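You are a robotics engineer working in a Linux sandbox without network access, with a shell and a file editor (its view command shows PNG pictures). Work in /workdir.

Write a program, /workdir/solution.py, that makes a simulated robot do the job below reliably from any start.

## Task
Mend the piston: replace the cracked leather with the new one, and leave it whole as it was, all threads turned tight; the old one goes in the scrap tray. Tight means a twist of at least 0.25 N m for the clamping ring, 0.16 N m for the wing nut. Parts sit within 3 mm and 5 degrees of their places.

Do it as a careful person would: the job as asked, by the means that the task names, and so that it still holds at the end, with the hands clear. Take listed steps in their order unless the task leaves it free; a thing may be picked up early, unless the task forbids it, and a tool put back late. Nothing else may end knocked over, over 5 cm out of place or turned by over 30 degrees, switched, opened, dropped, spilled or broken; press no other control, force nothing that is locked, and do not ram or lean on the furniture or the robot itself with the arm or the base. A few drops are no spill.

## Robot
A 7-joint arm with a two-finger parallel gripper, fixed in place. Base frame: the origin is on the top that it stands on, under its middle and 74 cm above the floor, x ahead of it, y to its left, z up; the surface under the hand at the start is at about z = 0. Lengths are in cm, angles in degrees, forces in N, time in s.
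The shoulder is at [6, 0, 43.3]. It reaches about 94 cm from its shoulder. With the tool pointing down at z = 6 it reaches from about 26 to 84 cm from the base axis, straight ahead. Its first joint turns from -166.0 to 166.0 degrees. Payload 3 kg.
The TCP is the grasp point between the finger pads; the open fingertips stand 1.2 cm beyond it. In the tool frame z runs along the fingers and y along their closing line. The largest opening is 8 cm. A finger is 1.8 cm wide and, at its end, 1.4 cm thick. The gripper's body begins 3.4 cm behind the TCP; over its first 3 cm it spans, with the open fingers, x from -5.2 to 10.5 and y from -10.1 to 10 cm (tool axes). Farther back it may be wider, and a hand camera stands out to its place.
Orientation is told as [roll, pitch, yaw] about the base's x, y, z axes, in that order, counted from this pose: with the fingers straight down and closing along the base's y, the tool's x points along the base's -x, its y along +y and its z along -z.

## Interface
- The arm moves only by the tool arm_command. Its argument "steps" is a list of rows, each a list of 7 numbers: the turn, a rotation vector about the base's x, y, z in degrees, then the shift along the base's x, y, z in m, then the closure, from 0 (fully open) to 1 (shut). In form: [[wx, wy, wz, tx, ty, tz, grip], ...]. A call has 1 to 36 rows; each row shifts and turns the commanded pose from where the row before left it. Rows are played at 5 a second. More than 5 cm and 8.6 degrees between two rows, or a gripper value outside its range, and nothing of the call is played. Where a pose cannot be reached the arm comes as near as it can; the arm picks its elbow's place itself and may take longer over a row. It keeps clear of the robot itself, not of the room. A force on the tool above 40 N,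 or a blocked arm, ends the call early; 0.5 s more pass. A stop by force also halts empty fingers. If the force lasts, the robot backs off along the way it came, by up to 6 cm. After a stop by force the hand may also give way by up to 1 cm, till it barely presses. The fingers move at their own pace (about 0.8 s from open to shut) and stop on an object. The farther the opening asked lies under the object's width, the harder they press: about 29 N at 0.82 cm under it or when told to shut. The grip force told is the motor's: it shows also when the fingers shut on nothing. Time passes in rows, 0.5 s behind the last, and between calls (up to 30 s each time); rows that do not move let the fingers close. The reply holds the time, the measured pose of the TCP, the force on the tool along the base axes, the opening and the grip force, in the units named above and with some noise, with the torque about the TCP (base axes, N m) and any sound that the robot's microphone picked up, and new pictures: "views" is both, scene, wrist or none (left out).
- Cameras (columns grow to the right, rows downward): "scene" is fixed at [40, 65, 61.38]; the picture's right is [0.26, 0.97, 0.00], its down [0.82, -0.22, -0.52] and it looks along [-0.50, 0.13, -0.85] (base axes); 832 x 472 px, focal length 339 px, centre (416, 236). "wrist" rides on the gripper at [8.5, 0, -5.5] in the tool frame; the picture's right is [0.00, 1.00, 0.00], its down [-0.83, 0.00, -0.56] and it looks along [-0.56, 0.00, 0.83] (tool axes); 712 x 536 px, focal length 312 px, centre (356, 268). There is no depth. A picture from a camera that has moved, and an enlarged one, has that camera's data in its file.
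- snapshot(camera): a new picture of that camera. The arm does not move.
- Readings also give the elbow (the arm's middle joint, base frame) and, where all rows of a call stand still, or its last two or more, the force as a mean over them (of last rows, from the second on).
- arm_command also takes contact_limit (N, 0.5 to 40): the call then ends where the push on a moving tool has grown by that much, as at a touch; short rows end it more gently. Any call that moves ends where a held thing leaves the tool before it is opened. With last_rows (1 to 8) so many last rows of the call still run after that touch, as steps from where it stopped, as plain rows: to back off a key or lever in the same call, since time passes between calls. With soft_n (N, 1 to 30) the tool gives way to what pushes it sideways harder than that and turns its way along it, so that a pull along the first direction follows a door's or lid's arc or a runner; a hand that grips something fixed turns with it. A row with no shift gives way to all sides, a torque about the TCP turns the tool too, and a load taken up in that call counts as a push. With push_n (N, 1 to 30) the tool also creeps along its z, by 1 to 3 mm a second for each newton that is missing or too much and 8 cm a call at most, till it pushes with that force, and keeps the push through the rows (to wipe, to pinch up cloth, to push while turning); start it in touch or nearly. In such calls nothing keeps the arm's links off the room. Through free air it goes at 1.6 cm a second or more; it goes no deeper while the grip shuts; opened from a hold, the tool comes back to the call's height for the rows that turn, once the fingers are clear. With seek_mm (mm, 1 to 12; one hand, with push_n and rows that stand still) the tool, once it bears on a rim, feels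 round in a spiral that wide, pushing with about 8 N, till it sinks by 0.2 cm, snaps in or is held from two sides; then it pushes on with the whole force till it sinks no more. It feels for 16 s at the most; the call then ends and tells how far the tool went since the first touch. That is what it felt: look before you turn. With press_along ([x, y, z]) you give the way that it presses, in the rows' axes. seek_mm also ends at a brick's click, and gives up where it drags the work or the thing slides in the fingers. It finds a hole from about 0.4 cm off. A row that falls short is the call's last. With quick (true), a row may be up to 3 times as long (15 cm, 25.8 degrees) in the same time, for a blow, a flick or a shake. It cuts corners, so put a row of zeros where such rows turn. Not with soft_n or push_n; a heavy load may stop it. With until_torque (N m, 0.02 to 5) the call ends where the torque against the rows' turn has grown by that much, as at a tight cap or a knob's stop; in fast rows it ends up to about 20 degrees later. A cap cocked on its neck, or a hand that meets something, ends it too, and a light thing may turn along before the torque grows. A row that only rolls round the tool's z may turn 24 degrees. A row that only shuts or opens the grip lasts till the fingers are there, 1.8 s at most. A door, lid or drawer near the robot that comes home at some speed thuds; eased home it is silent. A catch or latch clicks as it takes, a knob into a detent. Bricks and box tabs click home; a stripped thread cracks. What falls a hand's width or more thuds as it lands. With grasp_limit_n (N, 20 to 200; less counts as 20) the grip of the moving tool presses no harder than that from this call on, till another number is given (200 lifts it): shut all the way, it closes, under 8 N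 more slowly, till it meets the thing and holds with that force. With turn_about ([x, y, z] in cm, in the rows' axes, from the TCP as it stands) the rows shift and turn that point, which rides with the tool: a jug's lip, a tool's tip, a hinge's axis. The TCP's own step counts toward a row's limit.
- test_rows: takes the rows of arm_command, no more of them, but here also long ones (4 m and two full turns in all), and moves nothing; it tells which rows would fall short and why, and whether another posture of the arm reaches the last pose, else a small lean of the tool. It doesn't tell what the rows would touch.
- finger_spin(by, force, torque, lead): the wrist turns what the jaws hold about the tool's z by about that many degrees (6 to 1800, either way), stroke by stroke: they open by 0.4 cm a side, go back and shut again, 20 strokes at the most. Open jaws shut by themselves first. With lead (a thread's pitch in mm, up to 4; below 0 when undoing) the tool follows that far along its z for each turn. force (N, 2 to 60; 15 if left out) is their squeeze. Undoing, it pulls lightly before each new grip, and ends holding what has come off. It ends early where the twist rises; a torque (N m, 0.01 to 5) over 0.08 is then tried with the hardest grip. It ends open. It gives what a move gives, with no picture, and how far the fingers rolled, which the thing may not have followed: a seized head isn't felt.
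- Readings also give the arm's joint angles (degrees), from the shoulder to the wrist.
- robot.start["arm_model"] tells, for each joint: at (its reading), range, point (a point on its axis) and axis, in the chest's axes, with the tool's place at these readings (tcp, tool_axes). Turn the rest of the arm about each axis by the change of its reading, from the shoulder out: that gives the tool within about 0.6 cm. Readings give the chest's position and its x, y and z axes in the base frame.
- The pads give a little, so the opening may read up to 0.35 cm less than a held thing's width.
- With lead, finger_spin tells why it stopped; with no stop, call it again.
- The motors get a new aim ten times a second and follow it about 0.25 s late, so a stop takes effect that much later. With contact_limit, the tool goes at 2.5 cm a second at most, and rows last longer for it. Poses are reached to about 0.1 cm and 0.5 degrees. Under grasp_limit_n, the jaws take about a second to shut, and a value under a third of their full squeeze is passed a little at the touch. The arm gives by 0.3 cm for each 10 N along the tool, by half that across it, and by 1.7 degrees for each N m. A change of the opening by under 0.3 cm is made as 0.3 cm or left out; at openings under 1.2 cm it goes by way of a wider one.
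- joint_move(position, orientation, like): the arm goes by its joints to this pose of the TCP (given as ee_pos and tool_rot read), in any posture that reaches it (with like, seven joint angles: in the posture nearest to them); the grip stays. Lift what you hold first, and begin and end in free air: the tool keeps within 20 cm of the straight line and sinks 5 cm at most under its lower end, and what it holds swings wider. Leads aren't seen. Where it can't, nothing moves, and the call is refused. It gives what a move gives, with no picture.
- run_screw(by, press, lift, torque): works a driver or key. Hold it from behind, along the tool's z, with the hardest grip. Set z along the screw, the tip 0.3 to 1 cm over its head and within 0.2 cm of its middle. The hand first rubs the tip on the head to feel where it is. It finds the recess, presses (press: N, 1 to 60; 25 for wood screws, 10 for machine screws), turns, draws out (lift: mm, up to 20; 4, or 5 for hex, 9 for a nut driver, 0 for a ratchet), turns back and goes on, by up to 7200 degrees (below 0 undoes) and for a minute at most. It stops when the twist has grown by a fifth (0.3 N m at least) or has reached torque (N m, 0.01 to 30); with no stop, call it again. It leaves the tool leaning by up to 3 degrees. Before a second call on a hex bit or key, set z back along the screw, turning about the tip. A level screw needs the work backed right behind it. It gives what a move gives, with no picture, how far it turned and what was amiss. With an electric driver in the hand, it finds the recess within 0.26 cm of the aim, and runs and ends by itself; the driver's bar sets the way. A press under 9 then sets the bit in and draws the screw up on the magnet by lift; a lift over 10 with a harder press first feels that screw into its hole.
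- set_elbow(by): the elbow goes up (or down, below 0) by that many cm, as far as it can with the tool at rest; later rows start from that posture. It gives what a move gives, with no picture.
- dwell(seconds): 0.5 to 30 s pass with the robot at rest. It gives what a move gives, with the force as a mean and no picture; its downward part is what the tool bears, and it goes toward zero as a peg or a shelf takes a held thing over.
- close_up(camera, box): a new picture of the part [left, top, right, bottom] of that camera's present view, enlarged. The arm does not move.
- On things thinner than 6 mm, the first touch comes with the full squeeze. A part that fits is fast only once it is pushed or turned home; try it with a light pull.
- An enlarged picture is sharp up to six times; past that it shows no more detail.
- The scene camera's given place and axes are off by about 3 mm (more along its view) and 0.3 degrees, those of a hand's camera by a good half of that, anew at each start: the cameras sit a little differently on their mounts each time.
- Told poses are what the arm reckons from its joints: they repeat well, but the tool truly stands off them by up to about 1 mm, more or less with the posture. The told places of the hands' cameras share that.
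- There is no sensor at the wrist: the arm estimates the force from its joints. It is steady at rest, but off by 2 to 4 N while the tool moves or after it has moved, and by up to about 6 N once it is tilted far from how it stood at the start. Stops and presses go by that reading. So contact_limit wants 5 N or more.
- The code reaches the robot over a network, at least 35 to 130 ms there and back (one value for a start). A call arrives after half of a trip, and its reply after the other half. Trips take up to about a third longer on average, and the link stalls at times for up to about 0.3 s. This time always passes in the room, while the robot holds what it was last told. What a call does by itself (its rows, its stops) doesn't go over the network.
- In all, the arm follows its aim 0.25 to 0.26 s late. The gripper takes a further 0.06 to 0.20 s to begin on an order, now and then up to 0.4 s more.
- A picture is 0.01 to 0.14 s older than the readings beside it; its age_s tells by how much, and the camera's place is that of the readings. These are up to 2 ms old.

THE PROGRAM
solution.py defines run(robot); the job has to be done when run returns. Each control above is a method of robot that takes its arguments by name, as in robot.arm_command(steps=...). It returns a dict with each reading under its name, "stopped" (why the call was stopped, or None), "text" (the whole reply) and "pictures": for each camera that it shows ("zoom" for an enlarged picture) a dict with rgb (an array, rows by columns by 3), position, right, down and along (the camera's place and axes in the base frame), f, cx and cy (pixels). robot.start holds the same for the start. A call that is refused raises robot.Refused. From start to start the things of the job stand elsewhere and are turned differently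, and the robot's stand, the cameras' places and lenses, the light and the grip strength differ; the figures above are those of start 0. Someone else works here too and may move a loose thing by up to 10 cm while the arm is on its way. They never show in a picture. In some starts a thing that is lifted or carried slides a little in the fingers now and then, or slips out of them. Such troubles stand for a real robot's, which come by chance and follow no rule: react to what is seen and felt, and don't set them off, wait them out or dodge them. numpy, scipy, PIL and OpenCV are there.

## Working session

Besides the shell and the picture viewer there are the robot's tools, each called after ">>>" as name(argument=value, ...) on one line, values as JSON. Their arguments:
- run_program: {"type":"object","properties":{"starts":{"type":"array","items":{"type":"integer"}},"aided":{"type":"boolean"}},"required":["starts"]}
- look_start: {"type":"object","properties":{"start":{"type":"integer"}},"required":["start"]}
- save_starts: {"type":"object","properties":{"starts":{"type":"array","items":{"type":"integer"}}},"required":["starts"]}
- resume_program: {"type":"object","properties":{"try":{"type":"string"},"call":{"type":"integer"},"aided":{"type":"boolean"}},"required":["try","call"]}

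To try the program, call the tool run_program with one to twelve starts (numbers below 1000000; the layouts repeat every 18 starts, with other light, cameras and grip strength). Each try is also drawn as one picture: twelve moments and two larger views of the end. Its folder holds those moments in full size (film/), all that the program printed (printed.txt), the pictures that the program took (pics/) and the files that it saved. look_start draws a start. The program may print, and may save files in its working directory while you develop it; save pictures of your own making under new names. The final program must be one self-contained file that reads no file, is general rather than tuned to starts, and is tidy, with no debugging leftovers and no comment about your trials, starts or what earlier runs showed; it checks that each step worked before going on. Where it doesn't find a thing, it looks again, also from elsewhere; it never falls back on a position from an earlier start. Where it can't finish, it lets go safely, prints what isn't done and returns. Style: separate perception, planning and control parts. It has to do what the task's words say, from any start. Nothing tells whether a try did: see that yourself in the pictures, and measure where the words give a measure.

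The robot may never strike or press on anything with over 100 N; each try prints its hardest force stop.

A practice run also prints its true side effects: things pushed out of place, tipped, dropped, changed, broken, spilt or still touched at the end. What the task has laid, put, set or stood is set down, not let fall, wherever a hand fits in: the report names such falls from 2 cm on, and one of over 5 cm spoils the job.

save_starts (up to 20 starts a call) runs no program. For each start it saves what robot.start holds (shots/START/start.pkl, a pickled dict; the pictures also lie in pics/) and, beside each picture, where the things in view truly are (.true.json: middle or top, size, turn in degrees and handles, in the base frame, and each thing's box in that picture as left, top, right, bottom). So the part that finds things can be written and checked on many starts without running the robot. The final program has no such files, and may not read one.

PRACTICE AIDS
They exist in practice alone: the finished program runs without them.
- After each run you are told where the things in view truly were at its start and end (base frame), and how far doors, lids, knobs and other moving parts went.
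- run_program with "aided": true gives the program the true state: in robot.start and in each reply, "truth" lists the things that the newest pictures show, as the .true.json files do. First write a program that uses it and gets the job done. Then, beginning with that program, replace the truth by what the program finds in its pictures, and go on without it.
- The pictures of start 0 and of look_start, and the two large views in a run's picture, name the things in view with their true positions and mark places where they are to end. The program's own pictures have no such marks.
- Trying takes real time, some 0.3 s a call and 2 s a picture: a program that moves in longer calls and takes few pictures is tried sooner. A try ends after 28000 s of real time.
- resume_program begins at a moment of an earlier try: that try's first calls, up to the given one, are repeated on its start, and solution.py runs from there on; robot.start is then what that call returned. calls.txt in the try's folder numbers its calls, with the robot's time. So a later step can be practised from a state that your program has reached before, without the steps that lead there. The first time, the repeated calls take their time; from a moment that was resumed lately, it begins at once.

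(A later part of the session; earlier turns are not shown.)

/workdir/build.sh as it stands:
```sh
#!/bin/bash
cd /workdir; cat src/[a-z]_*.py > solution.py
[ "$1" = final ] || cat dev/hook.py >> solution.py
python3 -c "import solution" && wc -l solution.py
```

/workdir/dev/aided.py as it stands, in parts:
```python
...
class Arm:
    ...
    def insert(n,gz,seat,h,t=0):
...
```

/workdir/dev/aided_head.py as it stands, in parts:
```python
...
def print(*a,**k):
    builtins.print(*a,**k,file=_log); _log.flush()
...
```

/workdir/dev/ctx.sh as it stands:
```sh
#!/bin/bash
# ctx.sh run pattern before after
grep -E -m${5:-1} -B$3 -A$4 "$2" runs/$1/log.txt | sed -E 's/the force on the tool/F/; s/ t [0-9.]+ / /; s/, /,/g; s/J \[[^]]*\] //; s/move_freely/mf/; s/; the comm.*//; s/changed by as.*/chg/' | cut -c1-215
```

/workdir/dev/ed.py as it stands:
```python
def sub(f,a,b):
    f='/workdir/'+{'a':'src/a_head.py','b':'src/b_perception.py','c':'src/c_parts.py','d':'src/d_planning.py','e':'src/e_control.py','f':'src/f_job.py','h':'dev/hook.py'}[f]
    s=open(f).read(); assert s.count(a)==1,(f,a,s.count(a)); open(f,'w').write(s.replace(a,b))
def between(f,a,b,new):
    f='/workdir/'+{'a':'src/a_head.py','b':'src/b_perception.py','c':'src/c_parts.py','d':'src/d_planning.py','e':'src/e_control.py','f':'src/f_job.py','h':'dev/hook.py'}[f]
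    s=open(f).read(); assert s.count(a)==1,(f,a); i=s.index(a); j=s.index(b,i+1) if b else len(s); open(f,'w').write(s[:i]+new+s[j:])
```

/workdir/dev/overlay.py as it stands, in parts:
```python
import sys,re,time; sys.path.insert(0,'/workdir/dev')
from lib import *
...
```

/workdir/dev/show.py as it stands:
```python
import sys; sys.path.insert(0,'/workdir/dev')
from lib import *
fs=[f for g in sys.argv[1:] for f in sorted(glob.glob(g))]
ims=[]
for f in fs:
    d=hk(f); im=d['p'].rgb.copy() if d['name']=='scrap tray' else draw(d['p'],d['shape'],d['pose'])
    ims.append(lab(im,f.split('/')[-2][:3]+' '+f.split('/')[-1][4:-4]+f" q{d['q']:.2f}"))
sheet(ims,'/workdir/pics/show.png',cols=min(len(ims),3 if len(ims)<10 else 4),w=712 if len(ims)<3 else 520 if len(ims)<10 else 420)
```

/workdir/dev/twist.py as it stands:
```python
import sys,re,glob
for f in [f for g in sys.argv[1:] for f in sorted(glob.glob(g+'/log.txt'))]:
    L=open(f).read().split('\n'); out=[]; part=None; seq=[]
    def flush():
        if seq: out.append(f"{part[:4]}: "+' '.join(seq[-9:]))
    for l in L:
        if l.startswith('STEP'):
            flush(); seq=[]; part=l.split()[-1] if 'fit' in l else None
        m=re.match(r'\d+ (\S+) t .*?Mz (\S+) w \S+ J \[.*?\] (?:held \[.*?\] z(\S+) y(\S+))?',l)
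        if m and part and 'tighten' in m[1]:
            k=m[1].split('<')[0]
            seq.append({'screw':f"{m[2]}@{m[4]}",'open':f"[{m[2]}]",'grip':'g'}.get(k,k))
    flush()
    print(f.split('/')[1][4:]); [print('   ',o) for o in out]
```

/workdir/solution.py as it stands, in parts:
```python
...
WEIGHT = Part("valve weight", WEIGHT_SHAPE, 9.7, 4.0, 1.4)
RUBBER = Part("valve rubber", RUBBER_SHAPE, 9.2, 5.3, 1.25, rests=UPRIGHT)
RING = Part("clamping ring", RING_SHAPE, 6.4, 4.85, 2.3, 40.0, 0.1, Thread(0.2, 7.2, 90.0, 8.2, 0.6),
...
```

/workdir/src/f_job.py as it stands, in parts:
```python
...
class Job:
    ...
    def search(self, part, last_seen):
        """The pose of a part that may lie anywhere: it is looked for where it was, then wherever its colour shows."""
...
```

```bash
cd /workdir; grep -E -m1 -B14 -A12 "passed its limit" runs/043_start94/log.txt | sed -E 's/ t [0-9.]+ / /; s/, /,/g; s/move_freely/mf/; s/ Mz [-0-9.]+ / /; s/ J \[[^]]*\]//' | cut -c1-200; echo; dev/ctx.sh 043_start94 "did not get hold" 9 3; python3 dev/twist.py 'runs/043*' | tail -30
```

```text
403 open<tighten<screw_down [52.13,8.19,9.54] [0.1,39.9,44.6] F [-0.4,0.8,-0.3] w 5.79   
404 open<fit<_attempt [52.13,8.19,9.53] [0.1,39.9,44.6] F [-0.4,0.8,-0.2] w 6.57   
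405 rise<rise_clear<fit [52.06,8.21,17.53] [0.1,39.9,43.6] F [-0.9,-0.1,-2.5] w 6.57   
406 mf<travel<height_on_rod [51.99,8.19,17.64] [-0.1,0.0,43.6] F [1.1,0.0,0.6] w 6.57   
407 mf<travel<height_on_rod [51.98,8.14,17.51] [0.0,0.1,43.5] F [-0.1,0.4,1.4] w 6.57   
  SEE locate_on_rod clamping ring q 0.75 at [52.0,8.11,6.44] yaw 0 lean 0.0 err [-0.0,0.11,0.04] true tilt 0 yaw 89.0 pic 408 0.0s
STEP fit valve rubber
409 open<pick_up<fit [51.98,8.15,17.51] [0.0,0.1,43.0] F [0.6,0.2,1.0] w 7.29   
410 mf<travel<pick_up [65.52,-2.25,17.59] [0.1,-0.2,1.2] F [0.3,-0.3,-0.8] w 7.29   
411 mf<travel<pick_up [65.53,-2.21,5.25] [0.1,-0.2,1.2] F [0.4,-0.1,0.9] w 7.29   
  SEE locate valve rubber q 0.89 at [65.6,-2.28,0.0] yaw 0 lean 0.0 err [0.1,0.12,-0.05] true tilt 0 yaw 1.0 pic 412 0.0s
413 mf<pick_up<fit [65.64,-2.27,4.24] [0.1,-0.1,1.2] F [1.6,0.4,1.8] w 7.29   
414 lower<reach_down<pick_up [65.64,-2.29,1.77] [-0.1,0.3,1.2] F [0.1,-0.3,1.7] w 7.29   
415 lower<reach_down<pick_up [65.65,-2.32,1.31] [0.0,0.3,1.2] F [0.4,-0.7,3.5] w 7.29   
416 grip<close_on<pick_up [65.68,-2.33,1.33] [-0.2,0.4,1.1] F [0.8,1.1,2.4] w 6.06 held [0.07,-0.06,1.03] z0.3 y1.0 t0  in row 1: the force on the tool passed its limit at 40 N (the 
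  !!SETBACK the fingers did not get hold of the valve rubber [65.6,-2.4,0.3] yaw 1.0 tilt 0
417 open<free_hand<_attempt [65.68,-2.35,1.32] [-0.2,0.3,1.1] F [0.8,0.2,1.3] w 7.05   
418 rise<rise_clear<free_hand [65.64,-2.35,6.91] [0.1,0.4,1.1] F [1.2,-0.2,-0.5] w 7.05   
STEP fit valve rubber
419 open<search<recover [65.65,-2.35,6.91] [0.1,0.4,1.1] F [1.2,-0.3,-0.4] w 7.95   
420 mf<travel<look_closely [65.59,-2.33,16.46] [0.1,0.4,1.1] F [1.7,0.6,0.2] w 7.95   
421 mf<travel<look_closely [64.02,-4.83,16.51] [0.1,-0.1,58.8] F [2.0,0.7,1.6] w 7.95   
422 mf<travel<look_closely [64.02,-4.83,16.51] [0.1,-0.1,58.8] F [1.9,0.4,1.1] w 7.95   
424 mf<travel<look_closely [68.54,-2.94,16.45] [0.2,-0.2,169.2] F [-1.3,0.2,0.6] w 7.95   
425 mf<travel<look_closely [68.56,-2.84,16.48] [-0.1,0.2,168.6] F [0.0,1.0,0.9] w 7.95   
  SEE locate_astray valve rubber q 0.93 at [65.64,-2.24,0.08] yaw 0 lean 0.0 err [0.04,0.16,0.03] true tilt 0 yaw 1.0 pic 426 2.8s
427 open<pick_up<fit [68.55,-2.83,16.46] [-0.1,0.2,168.6] F [0.3,0.9,1.0] w 7.26   

STEP fit valve rubber
409 open<pick_up<fit [51.98,8.15,17.51] [0.0,0.1,43.0] F [0.6,0.2,1.0] Mz -0.11 w 7.29   
410 mf<travel<pick_up [65.52,-2.25,17.59] [0.1,-0.2,1.2] F [0.3,-0.3,-0.8] Mz -0.2 w 7.29   
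411 mf<travel<pick_up [65.53,-2.21,5.25] [0.1,-0.2,1.2] F [0.4,-0.1,0.9] Mz -0.09 w 7.29   
  SEE locate valve rubber q 0.89 at [65.6,-2.28,0.0] yaw 0 lean 0.0 err [0.1,0.12,-0.05] true tilt 0 yaw 1.0 pic 412 0.0s
413 mf<pick_up<fit [65.64,-2.27,4.24] [0.1,-0.1,1.2] F [1.6,0.4,1.8] Mz -0.02 w 7.29   
414 lower<reach_down<pick_up [65.64,-2.29,1.77] [-0.1,0.3,1.2] F [0.1,-0.3,1.7] Mz -0.1 w 7.29   
415 lower<reach_down<pick_up [65.65,-2.32,1.31] [0.0,0.3,1.2] F [0.4,-0.7,3.5] Mz -0.02 w 7.29   
416 grip<close_on<pick_up [65.68,-2.33,1.33] [-0.2,0.4,1.1] F [0.8,1.1,2.4] Mz -0.03 w 6.06 held [0.07,-0.06,1.03] z0.3 y1.0 t0  in row 1: F passed its limit at 40 N (the 
  !!SETBACK the fingers did not get hold of the valve rubber [65.6,-2.4,0.3] yaw 1.0 tilt 0
417 open<free_hand<_attempt [65.68,-2.35,1.32] [-0.2,0.3,1.1] F [0.8,0.2,1.3] Mz -0.02 w 7.05   
418 rise<rise_clear<free_hand [65.64,-2.35,6.91] [0.1,0.4,1.1] F [1.2,-0.2,-0.5] Mz -0.02 w 7.05   
STEP fit valve rubber
start22
    ring: 0.29@13.0 0.11@11.0 0.32@8.0 [0.18] g 0.3@3.0 0.46@1.0 0.71@-1.0 [0.04]
    nut: -0.01@0.0 0.43@0.0 [0.16] g 0.56@0.0 [0.01] g 1.04@0.0 [0.17]
start25
    ring: -0.18@79.0 [-0.38] g -0.09@75.0 0.16@72.0 [-0.44] g 0.39@71.0 [-0.54]
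    nut: -0.05@-1.0 -0.13@-1.0 -0.12@-1.0 0.0@-1.0 0.34@-1.0 [-0.12] g 0.82@-1.0 [-0.12]
start92
    ring: [-0.02] g -0.06@5.0 [-0.22] g 0.14@1.0 0.06@-1.0 0.46@-3.0 [-0.25]
    nut: 0.32@0.0 0.24@0.0 0.2@0.0 0.1@0.0 -0.01@0.0 -0.03@0.0 0.34@0.0 0.86@0.0 [0.01]
start93
    ring: g 0.29@86.0 [-0.27] g 0.36@85.0 [-0.17] g 0.55@84.0 [-0.17]
    nut: 0.17@-1.0 0.21@-1.0 0.21@-1.0 0.11@0.0 0.1@0.0 0.3@-1.0 0.4@-1.0 0.73@-1.0 [0.14]
start94
    ring: -0.01@103.0 0.1@101.0 -0.11@98.0 [-0.09] g 0.19@93.0 0.23@92.0 0.58@89.0 [-0.03]
    nut: -0.02@0.0 -0.06@0.0 -0.09@0.0 0.08@0.0 0.27@0.0 [-0.09] g 0.68@0.0 [-0.06]
start95
    ring: 0.37@86.0 0.64@84.0 [0.14] g 0.79@82.0 [0.23] g 0.84@81.0 [0.02]
    nut: 0.03@-1.0 0.03@-1.0 0.04@-1.0 0.03@0.0 0.01@0.0 0.09@-1.0 0.27@-1.0 0.72@-1.0 [0.08]
start96
    ring: -0.08@154.0 0.09@149.0 0.09@146.0 0.32@144.0 0.34@142.0 [-0.07] g 0.59@140.0 [-0.07]
    nut: 0.18@-1.0 0.09@-1.0 -0.1@-1.0 -0.05@-1.0 0.01@-1.0 0.07@-1.0 0.16@-1.0 0.77@-1.0 [-0.15]
start97
    ring: [0.1] g 0.43@75.0 0.47@73.0 0.72@71.0 [0.12] g 0.96@70.0 [0.08]
    nut: 0.16@-1.0 0.02@-1.0 0.16@-1.0 0.25@-1.0 0.53@-1.0 [0.02] g 1.03@-1.0 [0.05]
start98
    ring: 0.22@78.0 [0.04] g 0.32@74.0 0.52@72.0 [-0.07] g 0.71@71.0 [-0.02]
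    nut: 0.09@0.0 -0.02@0.0 -0.06@0.0 0.12@-1.0 0.38@-1.0 [-0.01] g 0.63@-1.0 [-0.05]
start99
    ring: 0.15@50.0 0.53@49.0 [0.07] g 0.65@47.0 [0.05] g 0.68@47.0 [0.01]
    nut: 0.13@180.0 0.1@180.0 0.1@180.0 0.2@179.0 0.51@179.0 [0.09] g 0.88@179.0 [0.1]
```

```bash
cd /workdir && python3 dev/show.py 'runs/043_start94/cap_4[123]*' >/dev/null; grep -h "grip<close_on<pick_up" runs/04*/log.txt runs/038*/log.txt | grep -E "w (5\.[0-4]|6\.)" | python3 -c "
import sys,re,numpy as np
z=[];F=[]
for l in sys.stdin:
    m=re.search(r't \S+ (\[.*?\]) (\[.*?\]) F (\[.*?\])',l); z.append(eval(m[1])[2]); F.append(eval(m[3])[2])
print(len(z),np.sort(z),np.sort(F))"; sed -n 428,436p runs/043_start94/log.txt | cut -c1-10 >/dev/null; sed -n '/^427 /,+9p' runs/043_start94/log.txt | sed -E 's/ t [0-9.]+ / /; s/, /,/g; s/ J \[[^]]*\]//' | cut -c1-170
```

```text
45 [1.19 1.2  1.21 1.22 1.22 1.22 1.22 1.23 1.23 1.24 1.24 1.24 1.25 1.25
 1.25 1.25 1.25 1.25 1.25 1.26 1.26 1.26 1.26 1.26 1.26 1.27 1.27 1.27
 1.27 1.27 1.27 1.27 1.27 1.28 1.28 1.28 1.29 1.29 1.29 1.29 1.3  1.31
 1.33 1.33 1.38] [-2.2 -1.5 -1.3 -0.8 -0.8 -0.7 -0.6 -0.6 -0.6 -0.5 -0.3 -0.2 -0.1 -0.1
 -0.1  0.2  0.4  0.5  0.5  0.6  0.7  0.8  0.8  0.8  0.9  0.9  1.   1.
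  1.   1.1  1.4  1.4  1.5  1.5  1.5  1.6  2.   2.1  2.1  2.2  2.3  2.4
  2.9  3.5  3.5]
427 open<pick_up<fit [68.55,-2.83,16.46] [-0.1,0.2,168.6] F [0.3,0.9,1.0] Mz -0.09 w 7.26   
428 move_freely<travel<pick_up [65.58,-2.15,16.47] [-0.2,-0.1,1.2] F [2.1,-1.6,1.5] Mz -0.1 w 7.26   
429 move_freely<travel<pick_up [65.69,-2.18,5.27] [-0.2,0.0,1.4] F [0.1,0.5,0.2] Mz -0.01 w 7.26   
  SEE locate valve rubber q 0.89 at [65.68,-2.23,0.0] yaw 0 lean 0.0 err [0.08,0.17,-0.05] true tilt 0 yaw 1.0 pic 430 0.0s
431 move_freely<pick_up<fit [65.63,-2.23,4.23] [-0.2,0.0,1.4] F [1.0,1.0,2.2] Mz -0.04 w 7.26   
432 lower<reach_down<pick_up [65.65,-2.27,1.74] [0.3,0.1,1.4] F [0.8,0.4,2.2] Mz -0.08 w 7.26   
433 lower<reach_down<pick_up [65.64,-2.29,1.31] [0.2,0.1,1.4] F [0.4,0.7,3.1] Mz -0.06 w 7.26   
434 grip<close_on<pick_up [65.62,-2.26,1.29] [0.0,0.0,1.3] F [1.0,-0.2,0.5] Mz -0.01 w 5.25 held [0.02,-0.04,0.99] z0.3 y1.0 t0  
435 rise<pick_up<fit [65.63,-2.26,4.78] [0.0,0.0,1.3] F [-1.0,1.0,0.2] Mz -0.15 w 5.25 held [0.03,-0.04,1.08] z3.7 y1.0 t0  
436 move_freely<travel<slide_on [65.58,-2.22,19.19] [0.1,0.0,1.3] F [0.3,-0.1,-1.0] Mz -0.1 w 5.25 held [-0.02,-0.08,0.99] z18.2 y1.0 t0  
```

View /workdir/pics/show.png

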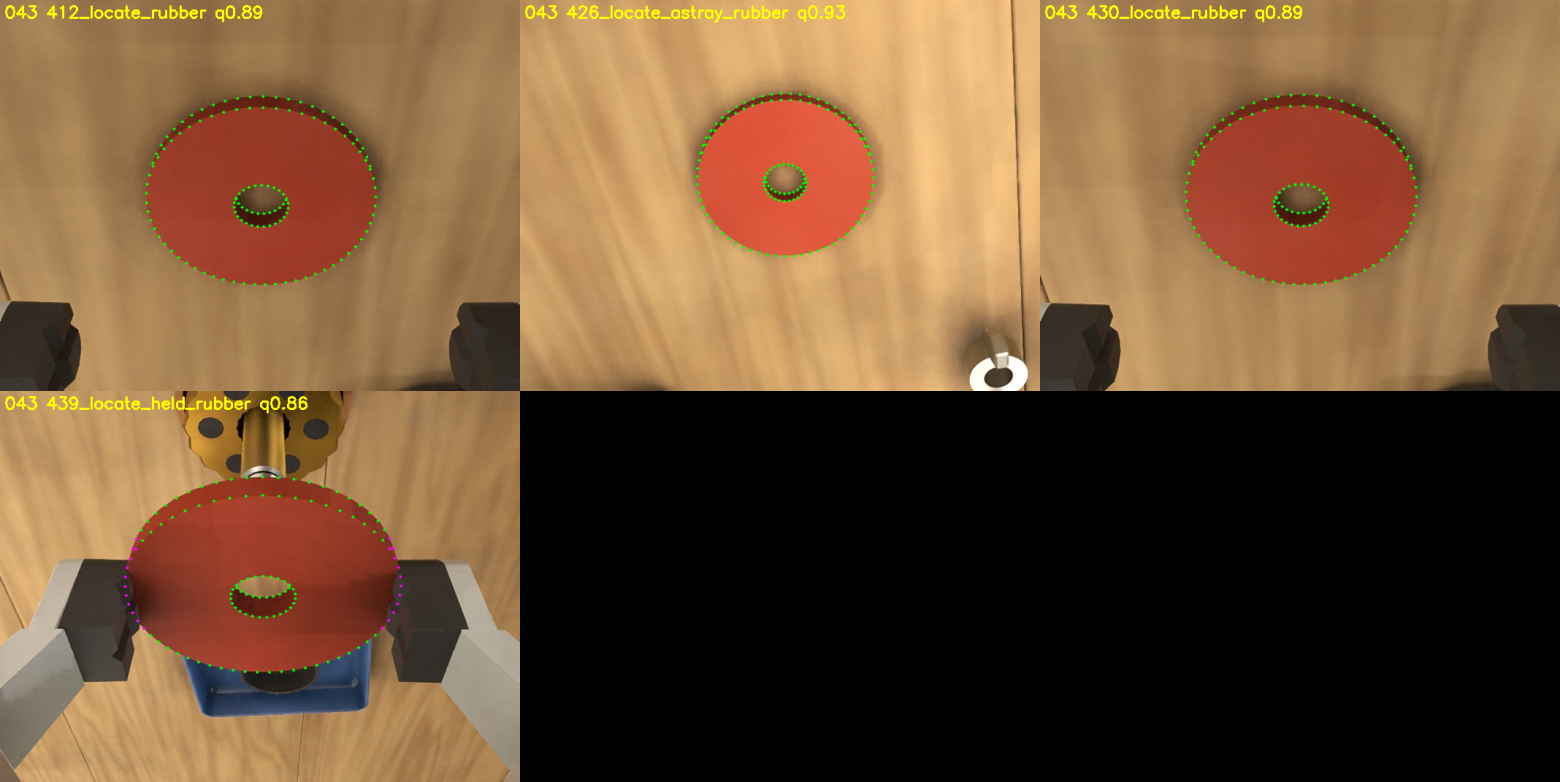

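```bash
cd /workdir && python3 - <<'EOF'
import sys
sys.path.insert(0,'/workdir/dev')
from ed import *
sub('f','RUBBER_SHAPE, 9.2, 5.3, 1.25,','RUBBER_SHAPE, 9.2, 5.3, 1.3,')
EOF
./build.sh final; cp -r src data/src_044; grep -n -i "truth\|open(\"\|pickle\|print(" solution.py; python3 -m pyflakes solution.py 2>&1 | head; md5sum solution.py
```

```text
1748 solution.py
1742:            print(f"Stopped because {trouble}. Not done: " + "; ".join(name for name, _, _ in steps[index:]) + ".")
1748:    print("The piston has its new leather, and the cracked one is in the scrap tray.")
python3.13: No module named pyflakes
0d4fb62d0003d30cb4f1815f8a6a920a  solution.py
```

>>> run_program(starts=[1008,1009,1010,1011,1012,1013,1014,1015,1016,1017,1018,1019])

```text
start 1008: the program ran to its end; ended at 992 s after 549 calls; force stops 0; side effects: none; picture: runs/044_start1008/film.png
truly, at the start (base frame, cm): new leather middle [28.3, 59.8, 0.9], turned -61.0 degrees; valve rubber middle [20.5, 46.0, 9.4], turned 45.0 degrees; valve weight middle [20.5, 46.0, 10.4], turned 45.0 degrees; wing nut middle [20.5, 46.0, 13.0], turned 45.0 degrees; cracked leather middle [20.5, 46.0, 6.9], turned 45.0 degrees; pist scrap top [41.9, 75.2, 0.4], turned 83.0 degrees
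truly, at the end (base frame, cm): new leather middle [20.5, 46.0, 6.9], turned -109.0 degrees; valve rubber middle [20.5, 45.9, 9.4], turned 45.0 degrees; valve weight middle [20.5, 45.9, 10.4], turned 52.0 degrees; clamping ring middle [20.5, 46.0, 7.8], turned 128.0 degrees; wing nut middle [20.5, 46.0, 13.0], turned 44.0 degrees; cracked leather middle [42.0, 73.8, 1.3], turned -144.0 degrees; pist scrap top [41.9, 75.2, 0.4], turned 83.0 degrees; leaflet middle [-11.2, 55.1, 13.3], turned 36.0 degrees; parts rest middle [3.5, 24.7, 1.1], turned 45.0 degrees
The piston has its new leather, and the cracked one is in the scrap tray.

start 1009: the program ran to its end; ended at 986 s after 551 calls; force stops 0; side effects: none; picture: runs/044_start1009/film.png
truly, at the start (base frame, cm): new leather middle [70.6, 5.1, 0.9], turned -84.0 degrees; valve rubber middle [57.0, 13.0, 9.4], turned 0.0 degrees; valve weight middle [57.0, 13.0, 10.4], turned 0.0 degrees; clamping ring middle [57.0, 13.0, 7.8], turned 0.0 degrees; wing nut middle [57.0, 13.0, 13.0], turned 0.0 degrees; cracked leather middle [57.0, 13.0, 6.9], turned 0.0 degrees; pist scrap top [82.3, 13.6, 0.4], turned 104.0 degrees; parts rest middle [30.0, 10.0, 1.1], turned 0.0 degrees
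truly, at the end (base frame, cm): new leather middle [57.0, 12.9, 6.9], turned 33.0 degrees; valve rubber middle [57.0, 13.0, 9.4], turned -1.0 degrees; valve weight middle [57.0, 13.0, 10.4], turned 0.0 degrees; clamping ring middle [57.0, 13.0, 7.8], turned 84.0 degrees; wing nut middle [57.0, 13.0, 13.0], turned 0.0 degrees; cracked leather middle [82.5, 13.5, 1.3], turned 121.0 degrees; pist scrap top [82.3, 13.6, 0.4], turned 104.0 degrees; scrap tray middle [82.3, 13.6, 1.3], turned 104.0 degrees; parts rest middle [30.0, 10.0, 1.1], turned 0.0 degrees
The piston has its new leather, and the cracked one is in the scrap tray.

start 1010: the program ran to its end; ended at 978 s after 535 calls; force stops 0; side effects: none; picture: runs/044_start1010/film.png
truly, at the start (base frame, cm): new leather middle [59.8, 31.0, 0.9], turned 36.0 degrees; valve rubber middle [42.0, 23.0, 9.4], turned 0.0 degrees; valve weight middle [42.0, 23.0, 10.4], turned 0.0 degrees; clamping ring middle [42.0, 23.0, 7.8], turned 0.0 degrees; wing nut middle [42.0, 23.0, 13.0], turned 0.0 degrees; cracked leather middle [42.0, 23.0, 6.9], turned 0.0 degrees; pist scrap top [69.3, 10.7, 0.4], turned 98.0 degrees
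truly, at the end (base frame, cm): new leather middle [42.1, 23.0, 6.9], turned 34.0 degrees; valve rubber middle [42.0, 23.0, 9.4], turned 90.0 degrees; valve weight middle [42.0, 23.0, 10.4], turned -8.0 degrees; clamping ring middle [42.0, 23.0, 7.8], turned 88.0 degrees; wing nut middle [42.0, 23.0, 13.0], turned 0.0 degrees; cracked leather middle [69.1, 11.0, 1.3], turned -47.0 degrees; pist scrap top [69.3, 10.7, 0.4], turned 98.0 degrees; parts rest middle [15.0, 20.0, 1.1], turned 0.0 degrees; leaflet middle [18.9, 48.3, 13.3], turned 10.0 degrees; scrap tray middle [69.3, 10.7, 1.3], turned 98.0 degrees
The piston has its new leather, and the cracked one is in the scrap tray.

start 1011: the program ran to its end; ended at 1009 s after 572 calls; force stops 0; side effects: none; picture: runs/044_start1011/film.png
truly, at the start (base frame, cm): new leather middle [55.6, 25.4, 0.9], turned -133.0 degrees; valve rubber middle [47.0, 23.0, 9.4], turned 0.0 degrees; valve weight middle [47.0, 23.0, 10.4], turned 0.0 degrees; clamping ring middle [47.0, 23.0, 7.8], turned 0.0 degrees; wing nut middle [47.0, 23.0, 13.0], turned 0.0 degrees; cracked leather middle [47.0, 23.0, 6.9], turned 0.0 degrees; pist scrap top [85.3, 24.5, 0.4], turned -14.0 degrees; leaflet middle [27.6, 48.3, 13.3], turned -4.0 degrees; parts rest middle [20.0, 20.0, 1.1], turned 0.0 degrees
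truly, at the end (base frame, cm): new leather middle [47.1, 23.0, 6.9], turned -127.0 degrees; valve rubber middle [47.0, 22.9, 9.4], turned -1.0 degrees; valve weight middle [47.0, 23.0, 10.4], turned -37.0 degrees; clamping ring middle [47.0, 23.0, 7.8], turned 85.0 degrees; wing nut middle [47.0, 23.0, 13.0], turned 0.0 degrees; cracked leather middle [84.1, 24.8, 1.3], turned -169.0 degrees; pist scrap top [85.3, 24.5, 0.4], turned -14.0 degrees; leaflet middle [27.6, 48.3, 13.3], turned -4.0 degrees; parts rest middle [20.0, 20.0, 1.1], turned 0.0 degrees
The piston has its new leather, and the cracked one is in the scrap tray.

start 1012: the program ran to its end; ended at 970 s after 552 calls; force stops 0; side effects: none; picture: runs/044_start1012/film.png
truly, at the start (base frame, cm): new leather middle [60.6, 22.4, 0.9], turned 67.0 degrees; valve rubber middle [52.0, 8.0, 9.4], turned 0.0 degrees; valve weight middle [52.0, 8.0, 10.4], turned 0.0 degrees; clamping ring middle [52.0, 8.0, 7.8], turned 0.0 degrees; wing nut middle [52.0, 8.0, 13.0], turned 0.0 degrees; cracked leather middle [52.0, 8.0, 6.9], turned 0.0 degrees; pist scrap top [78.5, 9.1, 0.4], turned 95.0 degrees; parts rest middle [25.0, 5.0, 1.1], turned 0.0 degrees; leaflet middle [14.9, 30.6, 13.3], turned -5.0 degrees
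truly, at the end (base frame, cm): new leather middle [52.1, 8.0, 6.9], turned 14.0 degrees; valve rubber middle [52.0, 8.0, 9.4], turned 0.0 degrees; valve weight middle [52.0, 8.0, 10.4], turned -1.0 degrees; clamping ring middle [52.0, 8.0, 7.8], turned -1.0 degrees; wing nut middle [52.0, 8.0, 13.0], turned 179.0 degrees; cracked leather middle [78.4, 9.1, 1.3], turned 127.0 degrees; pist scrap top [78.5, 9.1, 0.4], turned 95.0 degrees; scrap tray middle [78.5, 9.1, 1.3], turned 95.0 degrees; parts rest middle [25.0, 5.0, 1.1], turned 0.0 degrees
The piston has its new leather, and the cracked one is in the scrap tray.

start 1013: the program ran to its end; ended at 1320 s after 703 calls; force stops 0; side effects: none; picture: runs/044_start1013/film.png
truly, at the start (base frame, cm): new leather middle [66.3, 19.7, 0.9], turned -71.0 degrees; valve rubber middle [52.0, 23.0, 9.4], turned 0.0 degrees; valve weight middle [52.0, 23.0, 10.4], turned 0.0 degrees; clamping ring middle [52.0, 23.0, 7.8], turned 0.0 degrees; wing nut middle [52.0, 23.0, 13.0], turned 0.0 degrees; cracked leather middle [52.0, 23.0, 6.9], turned 0.0 degrees; pist scrap top [86.0, 20.5, 0.4], turned 1.0 degrees; leaflet middle [37.6, 45.7, 13.3], turned -8.0 degrees; parts rest middle [25.0, 20.0, 1.1], turned 0.0 degrees
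truly, at the end (base frame, cm): new leather middle [52.0, 23.0, 6.9], turned -31.0 degrees; valve rubber middle [52.0, 23.0, 9.4], turned 0.0 degrees; valve weight middle [52.0, 23.0, 10.4], turned 0.0 degrees; clamping ring middle [52.0, 23.0, 7.8], turned 82.0 degrees; wing nut middle [52.0, 23.0, 13.0], turned 0.0 degrees; cracked leather middle [84.8, 20.6, 1.3], turned 144.0 degrees; pist scrap top [86.0, 20.6, 0.4], turned 1.0 degrees; leaflet middle [37.6, 45.7, 13.3], turned -8.0 degrees; parts rest middle [25.0, 20.0, 1.1], turned 0.0 degrees
The piston has its new leather, and the cracked one is in the scrap tray.

start 1014: the program ran to its end; ended at 992 s after 548 calls; force stops 0; side effects: none; picture: runs/044_start1014/film.png
truly, at the start (base frame, cm): new leather middle [57.4, 8.9, 0.9], turned 98.0 degrees; valve rubber middle [37.0, 23.0, 9.4], turned 0.0 degrees; valve weight middle [37.0, 23.0, 10.4], turned 0.0 degrees; clamping ring middle [37.0, 23.0, 7.8], turned 0.0 degrees; wing nut middle [37.0, 23.0, 13.0], turned 0.0 degrees; cracked leather middle [37.0, 23.0, 6.9], turned 0.0 degrees; pist scrap top [60.8, 24.2, 0.4], turned -33.0 degrees
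truly, at the end (base frame, cm): new leather middle [37.0, 22.9, 6.9], turned -170.0 degrees; valve rubber middle [37.0, 23.0, 9.4], turned 0.0 degrees; valve weight middle [37.0, 23.0, 10.4], turned 0.0 degrees; clamping ring middle [37.0, 23.0, 7.8], turned 145.0 degrees; wing nut middle [37.0, 23.0, 13.0], turned -1.0 degrees; cracked leather middle [60.7, 24.3, 1.3], turned -6.0 degrees; pist scrap top [60.8, 24.3, 0.4], turned -33.0 degrees; scrap tray middle [60.8, 24.3, 1.3], turned -33.0 degrees; parts rest middle [10.0, 20.0, 1.1], turned 0.0 degrees
The piston has its new leather, and the cracked one is in the scrap tray.

start 1015: the program ran to its end; ended at 996 s after 545 calls; force stops 0; side effects: none; picture: runs/044_start1015/film.png
truly, at the start (base frame, cm): new leather middle [61.9, 1.2, 0.9], turned -107.0 degrees; valve rubber middle [52.0, 13.0, 9.4], turned 0.0 degrees; valve weight middle [52.0, 13.0, 10.4], turned 0.0 degrees; clamping ring middle [52.0, 13.0, 7.8], turned 0.0 degrees; wing nut middle [52.0, 13.0, 13.0], turned 0.0 degrees; cracked leather middle [52.0, 13.0, 6.9], turned 0.0 degrees; pist scrap top [81.5, 22.2, 0.4], turned -18.0 degrees
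truly, at the end (base frame, cm): new leather middle [52.1, 13.0, 6.9], turned -60.0 degrees; valve rubber middle [52.0, 12.9, 9.4], turned 0.0 degrees; valve weight middle [52.0, 13.0, 10.4], turned -1.0 degrees; clamping ring middle [52.0, 13.0, 7.8], turned 72.0 degrees; wing nut middle [52.0, 13.0, 13.0], turned 0.0 degrees; cracked leather middle [81.2, 22.3, 1.3], turned -84.0 degrees; pist scrap top [81.5, 22.2, 0.4], turned -18.0 degrees; leaflet middle [32.9, 34.0, 13.3], turned -5.0 degrees; parts rest middle [25.0, 10.0, 1.1], turned 0.0 degrees; scrap tray middle [81.5, 22.2, 1.3], turned -18.0 degrees
The piston has its new leather, and the cracked one is in the scrap tray.

start 1016: the program ran to its end; ended at 996 s after 539 calls; force stops 0; side effects: none; picture: runs/044_start1016/film.png
truly, at the start (base frame, cm): new leather middle [62.9, 10.3, 0.9], turned 63.0 degrees; valve rubber middle [52.0, 8.0, 9.4], turned 0.0 degrees; valve weight middle [52.0, 8.0, 10.4], turned 0.0 degrees; clamping ring middle [52.0, 8.0, 7.8], turned 0.0 degrees; wing nut middle [52.0, 8.0, 13.0], turned 0.0 degrees; cracked leather middle [52.0, 8.0, 6.9], turned 0.0 degrees; pist scrap top [84.8, 13.7, 0.4], turned -48.0 degrees
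truly, at the end (base frame, cm): new leather middle [52.1, 8.0, 6.9], turned 55.0 degrees; valve rubber middle [52.0, 7.9, 9.4], turned -1.0 degrees; valve weight middle [52.0, 8.0, 10.4], turned 0.0 degrees; clamping ring middle [52.0, 8.0, 7.8], turned 84.0 degrees; wing nut middle [52.0, 8.0, 13.0], turned -1.0 degrees; cracked leather middle [85.0, 13.6, 1.3], turned -174.0 degrees; pist scrap top [84.8, 13.7, 0.4], turned -48.0 degrees; parts rest middle [25.0, 5.0, 1.1], turned 0.0 degrees; leaflet middle [19.0, 28.7, 13.3], turned -6.0 degrees; scrap tray middle [84.8, 13.7, 1.3], turned -48.0 degrees
The piston has its new leather, and the cracked one is in the scrap tray.

start 1017: the program ran to its end; ended at 1005 s after 557 calls; force stops 0; side effects: none; picture: runs/044_start1017/film.png
truly, at the start (base frame, cm): new leather middle [44.7, 41.0, 0.9], turned -83.0 degrees; valve rubber middle [37.0, 23.0, 9.4], turned 0.0 degrees; valve weight middle [37.0, 23.0, 10.4], turned 0.0 degrees; clamping ring middle [37.0, 23.0, 7.8], turned 0.0 degrees; wing nut middle [37.0, 23.0, 13.0], turned 0.0 degrees; cracked leather middle [37.0, 23.0, 6.9], turned 0.0 degrees; pist scrap top [53.7, 22.0, 0.4], turned -156.0 degrees; scrap tray middle [53.7, 22.0, 1.3], turned -156.0 degrees; pump barrel middle [67.0, 56.0, 11.0], turned 0.0 degrees
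truly, at the end (base frame, cm): new leather middle [37.0, 23.0, 6.9], turned -135.0 degrees; valve rubber middle [37.0, 23.0, 9.4], turned 0.0 degrees; valve weight middle [37.0, 23.0, 10.4], turned 0.0 degrees; clamping ring middle [37.0, 23.0, 7.8], turned 67.0 degrees; wing nut middle [37.0, 23.0, 13.0], turned 0.0 degrees; cracked leather middle [53.6, 22.3, 1.3], turned -17.0 degrees; pist scrap top [53.7, 22.0, 0.4], turned -156.0 degrees; scrap tray middle [53.7, 22.0, 1.3], turned -156.0 degrees; parts rest middle [10.0, 20.0, 1.1], turned 0.0 degrees; leaflet middle [4.0, 42.0, 13.3], turned 10.0 degrees
The piston has its new leather, and the cracked one is in the scrap tray.

start 1018: the program ran to its end; ended at 1021 s after 577 calls; force stops 0; side effects: none; picture: runs/044_start1018/film.png
truly, at the start (base frame, cm): new leather middle [53.4, 29.1, 0.9], turned -144.0 degrees; valve rubber middle [42.0, 23.0, 9.4], turned 0.0 degrees; valve weight middle [42.0, 23.0, 10.4], turned 0.0 degrees; clamping ring middle [42.0, 23.0, 7.8], turned 0.0 degrees; wing nut middle [42.0, 23.0, 13.0], turned 0.0 degrees; cracked leather middle [42.0, 23.0, 6.9], turned 0.0 degrees; pist scrap top [69.4, 26.8, 0.4], turned 126.0 degrees
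truly, at the end (base frame, cm): new leather middle [42.0, 23.0, 6.9], turned -173.0 degrees; valve rubber middle [42.0, 22.9, 9.4], turned 0.0 degrees; valve weight middle [42.0, 23.0, 10.4], turned 0.0 degrees; clamping ring middle [42.0, 23.0, 7.8], turned 87.0 degrees; wing nut middle [42.0, 23.0, 13.0], turned 0.0 degrees; cracked leather middle [69.5, 26.8, 1.3], turned 73.0 degrees; pist scrap top [69.4, 26.8, 0.4], turned 126.0 degrees; leaflet middle [23.1, 48.4, 13.3], turned 10.0 degrees; parts rest middle [15.0, 20.0, 1.1], turned 0.0 degrees; scrap tray middle [69.4, 26.8, 1.3], turned 126.0 degrees
The piston has its new leather, and the cracked one is in the scrap tray.

start 1019: the program ran to its end; ended at 995 s after 542 calls; force stops 0; side effects: none; picture: runs/044_start1019/film.png
truly, at the start (base frame, cm): new leather middle [69.0, 15.1, 0.9], turned -44.0 degrees; valve rubber middle [47.0, 18.0, 9.4], turned 0.0 degrees; valve weight middle [47.0, 18.0, 10.4], turned 0.0 degrees; clamping ring middle [47.0, 18.0, 7.8], turned 0.0 degrees; wing nut middle [47.0, 18.0, 13.0], turned 0.0 degrees; cracked leather middle [47.0, 18.0, 6.9], turned 0.0 degrees; pist scrap top [75.0, 29.9, 0.4], turned 36.0 degrees; leaflet middle [9.4, 38.3, 13.3], turned 14.0 degrees; parts rest middle [20.0, 15.0, 1.1], turned 0.0 degrees
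truly, at the end (base frame, cm): new leather middle [47.1, 18.0, 6.9], turned 26.0 degrees; valve rubber middle [47.0, 18.0, 9.4], turned 0.0 degrees; valve weight middle [47.0, 17.9, 10.4], turned -1.0 degrees; clamping ring middle [47.0, 18.0, 7.8], turned 79.0 degrees; wing nut middle [47.0, 18.0, 13.0], turned -1.0 degrees; cracked leather middle [74.9, 29.9, 1.3], turned -93.0 degrees; pist scrap top [75.0, 29.9, 0.4], turned 36.0 degrees; parts rest middle [20.0, 15.0, 1.1], turned 0.0 degrees; scrap tray middle [75.0, 29.9, 1.3], turned 36.0 degrees
The piston has its new leather, and the cracked one is in the scrap tray.
```

```bash
cd /workdir; cat runs/03[5-9]*/log.txt runs/04*/log.txt 2>/dev/null | grep -o "heard.*" | sort | uniq -c | sort -rn | head; ls runs/044_start1013/pics | grep -c png; ls runs/044_start1013/pics | grep png | tr '\n' ' ' | cut -c1-1500; python3 - <<'EOF'
import cv2,glob,numpy as np
fs=sorted(glob.glob('/workdir/runs/044_start1013/pics/*.png'))
ims=[]
for f in fs:
    im=cv2.resize(cv2.imread(f),(178,134),interpolation=cv2.INTER_AREA); cv2.putText(im,f.split('/')[-1][:3],(3,14),0,0.5,(0,255,255),1); ims.append(im)
while len(ims)%9: ims.append(np.zeros_like(ims[0]))
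cv2.imwrite('/workdir/pics/s1013.png',np.vstack([np.hstack(ims[i:i+9]) for i in range(0,len(ims),9)]))
EOF
```

```text
    106 heard: thud
      2 heard: thud, thud, thud
63
000_scene.png 000_wrist.png 004_wrist.png 008_wrist.png 012_wrist.png 015_wrist.png 019_zoom.png 024_zoom.png 029_zoom.png 033_zoom.png 036_zoom.png 041_zoom.png 121_zoom.png 130_zoom.png 143_zoom.png 152_zoom.png 164_zoom.png 173_zoom.png 271_zoom.png 280_zoom.png 293_wrist.png 304_wrist.png 305_zoom.png 309_zoom.png 319_zoom.png 327_zoom.png 331_zoom.png 341_zoom.png 345_zoom.png 355_zoom.png 358_zoom.png 363_zoom.png 372_zoom.png 388_zoom.png 399_zoom.png 402_zoom.png 406_zoom.png 416_zoom.png 420_zoom.png 429_zoom.png 432_zoom.png 437_zoom.png 446_zoom.png 450_zoom.png 460_zoom.png 463_zoom.png 467_zoom.png 476_zoom.png 481_zoom.png 490_zoom.png 493_zoom.png 497_zoom.png 507_zoom.png 611_zoom.png 615_zoom.png 624_zoom.png 631_zoom.png 636_zoom.png 646_zoom.png 653_zoom.png 658_zoom.png 667_zoom.png 764_zoom.png 
```

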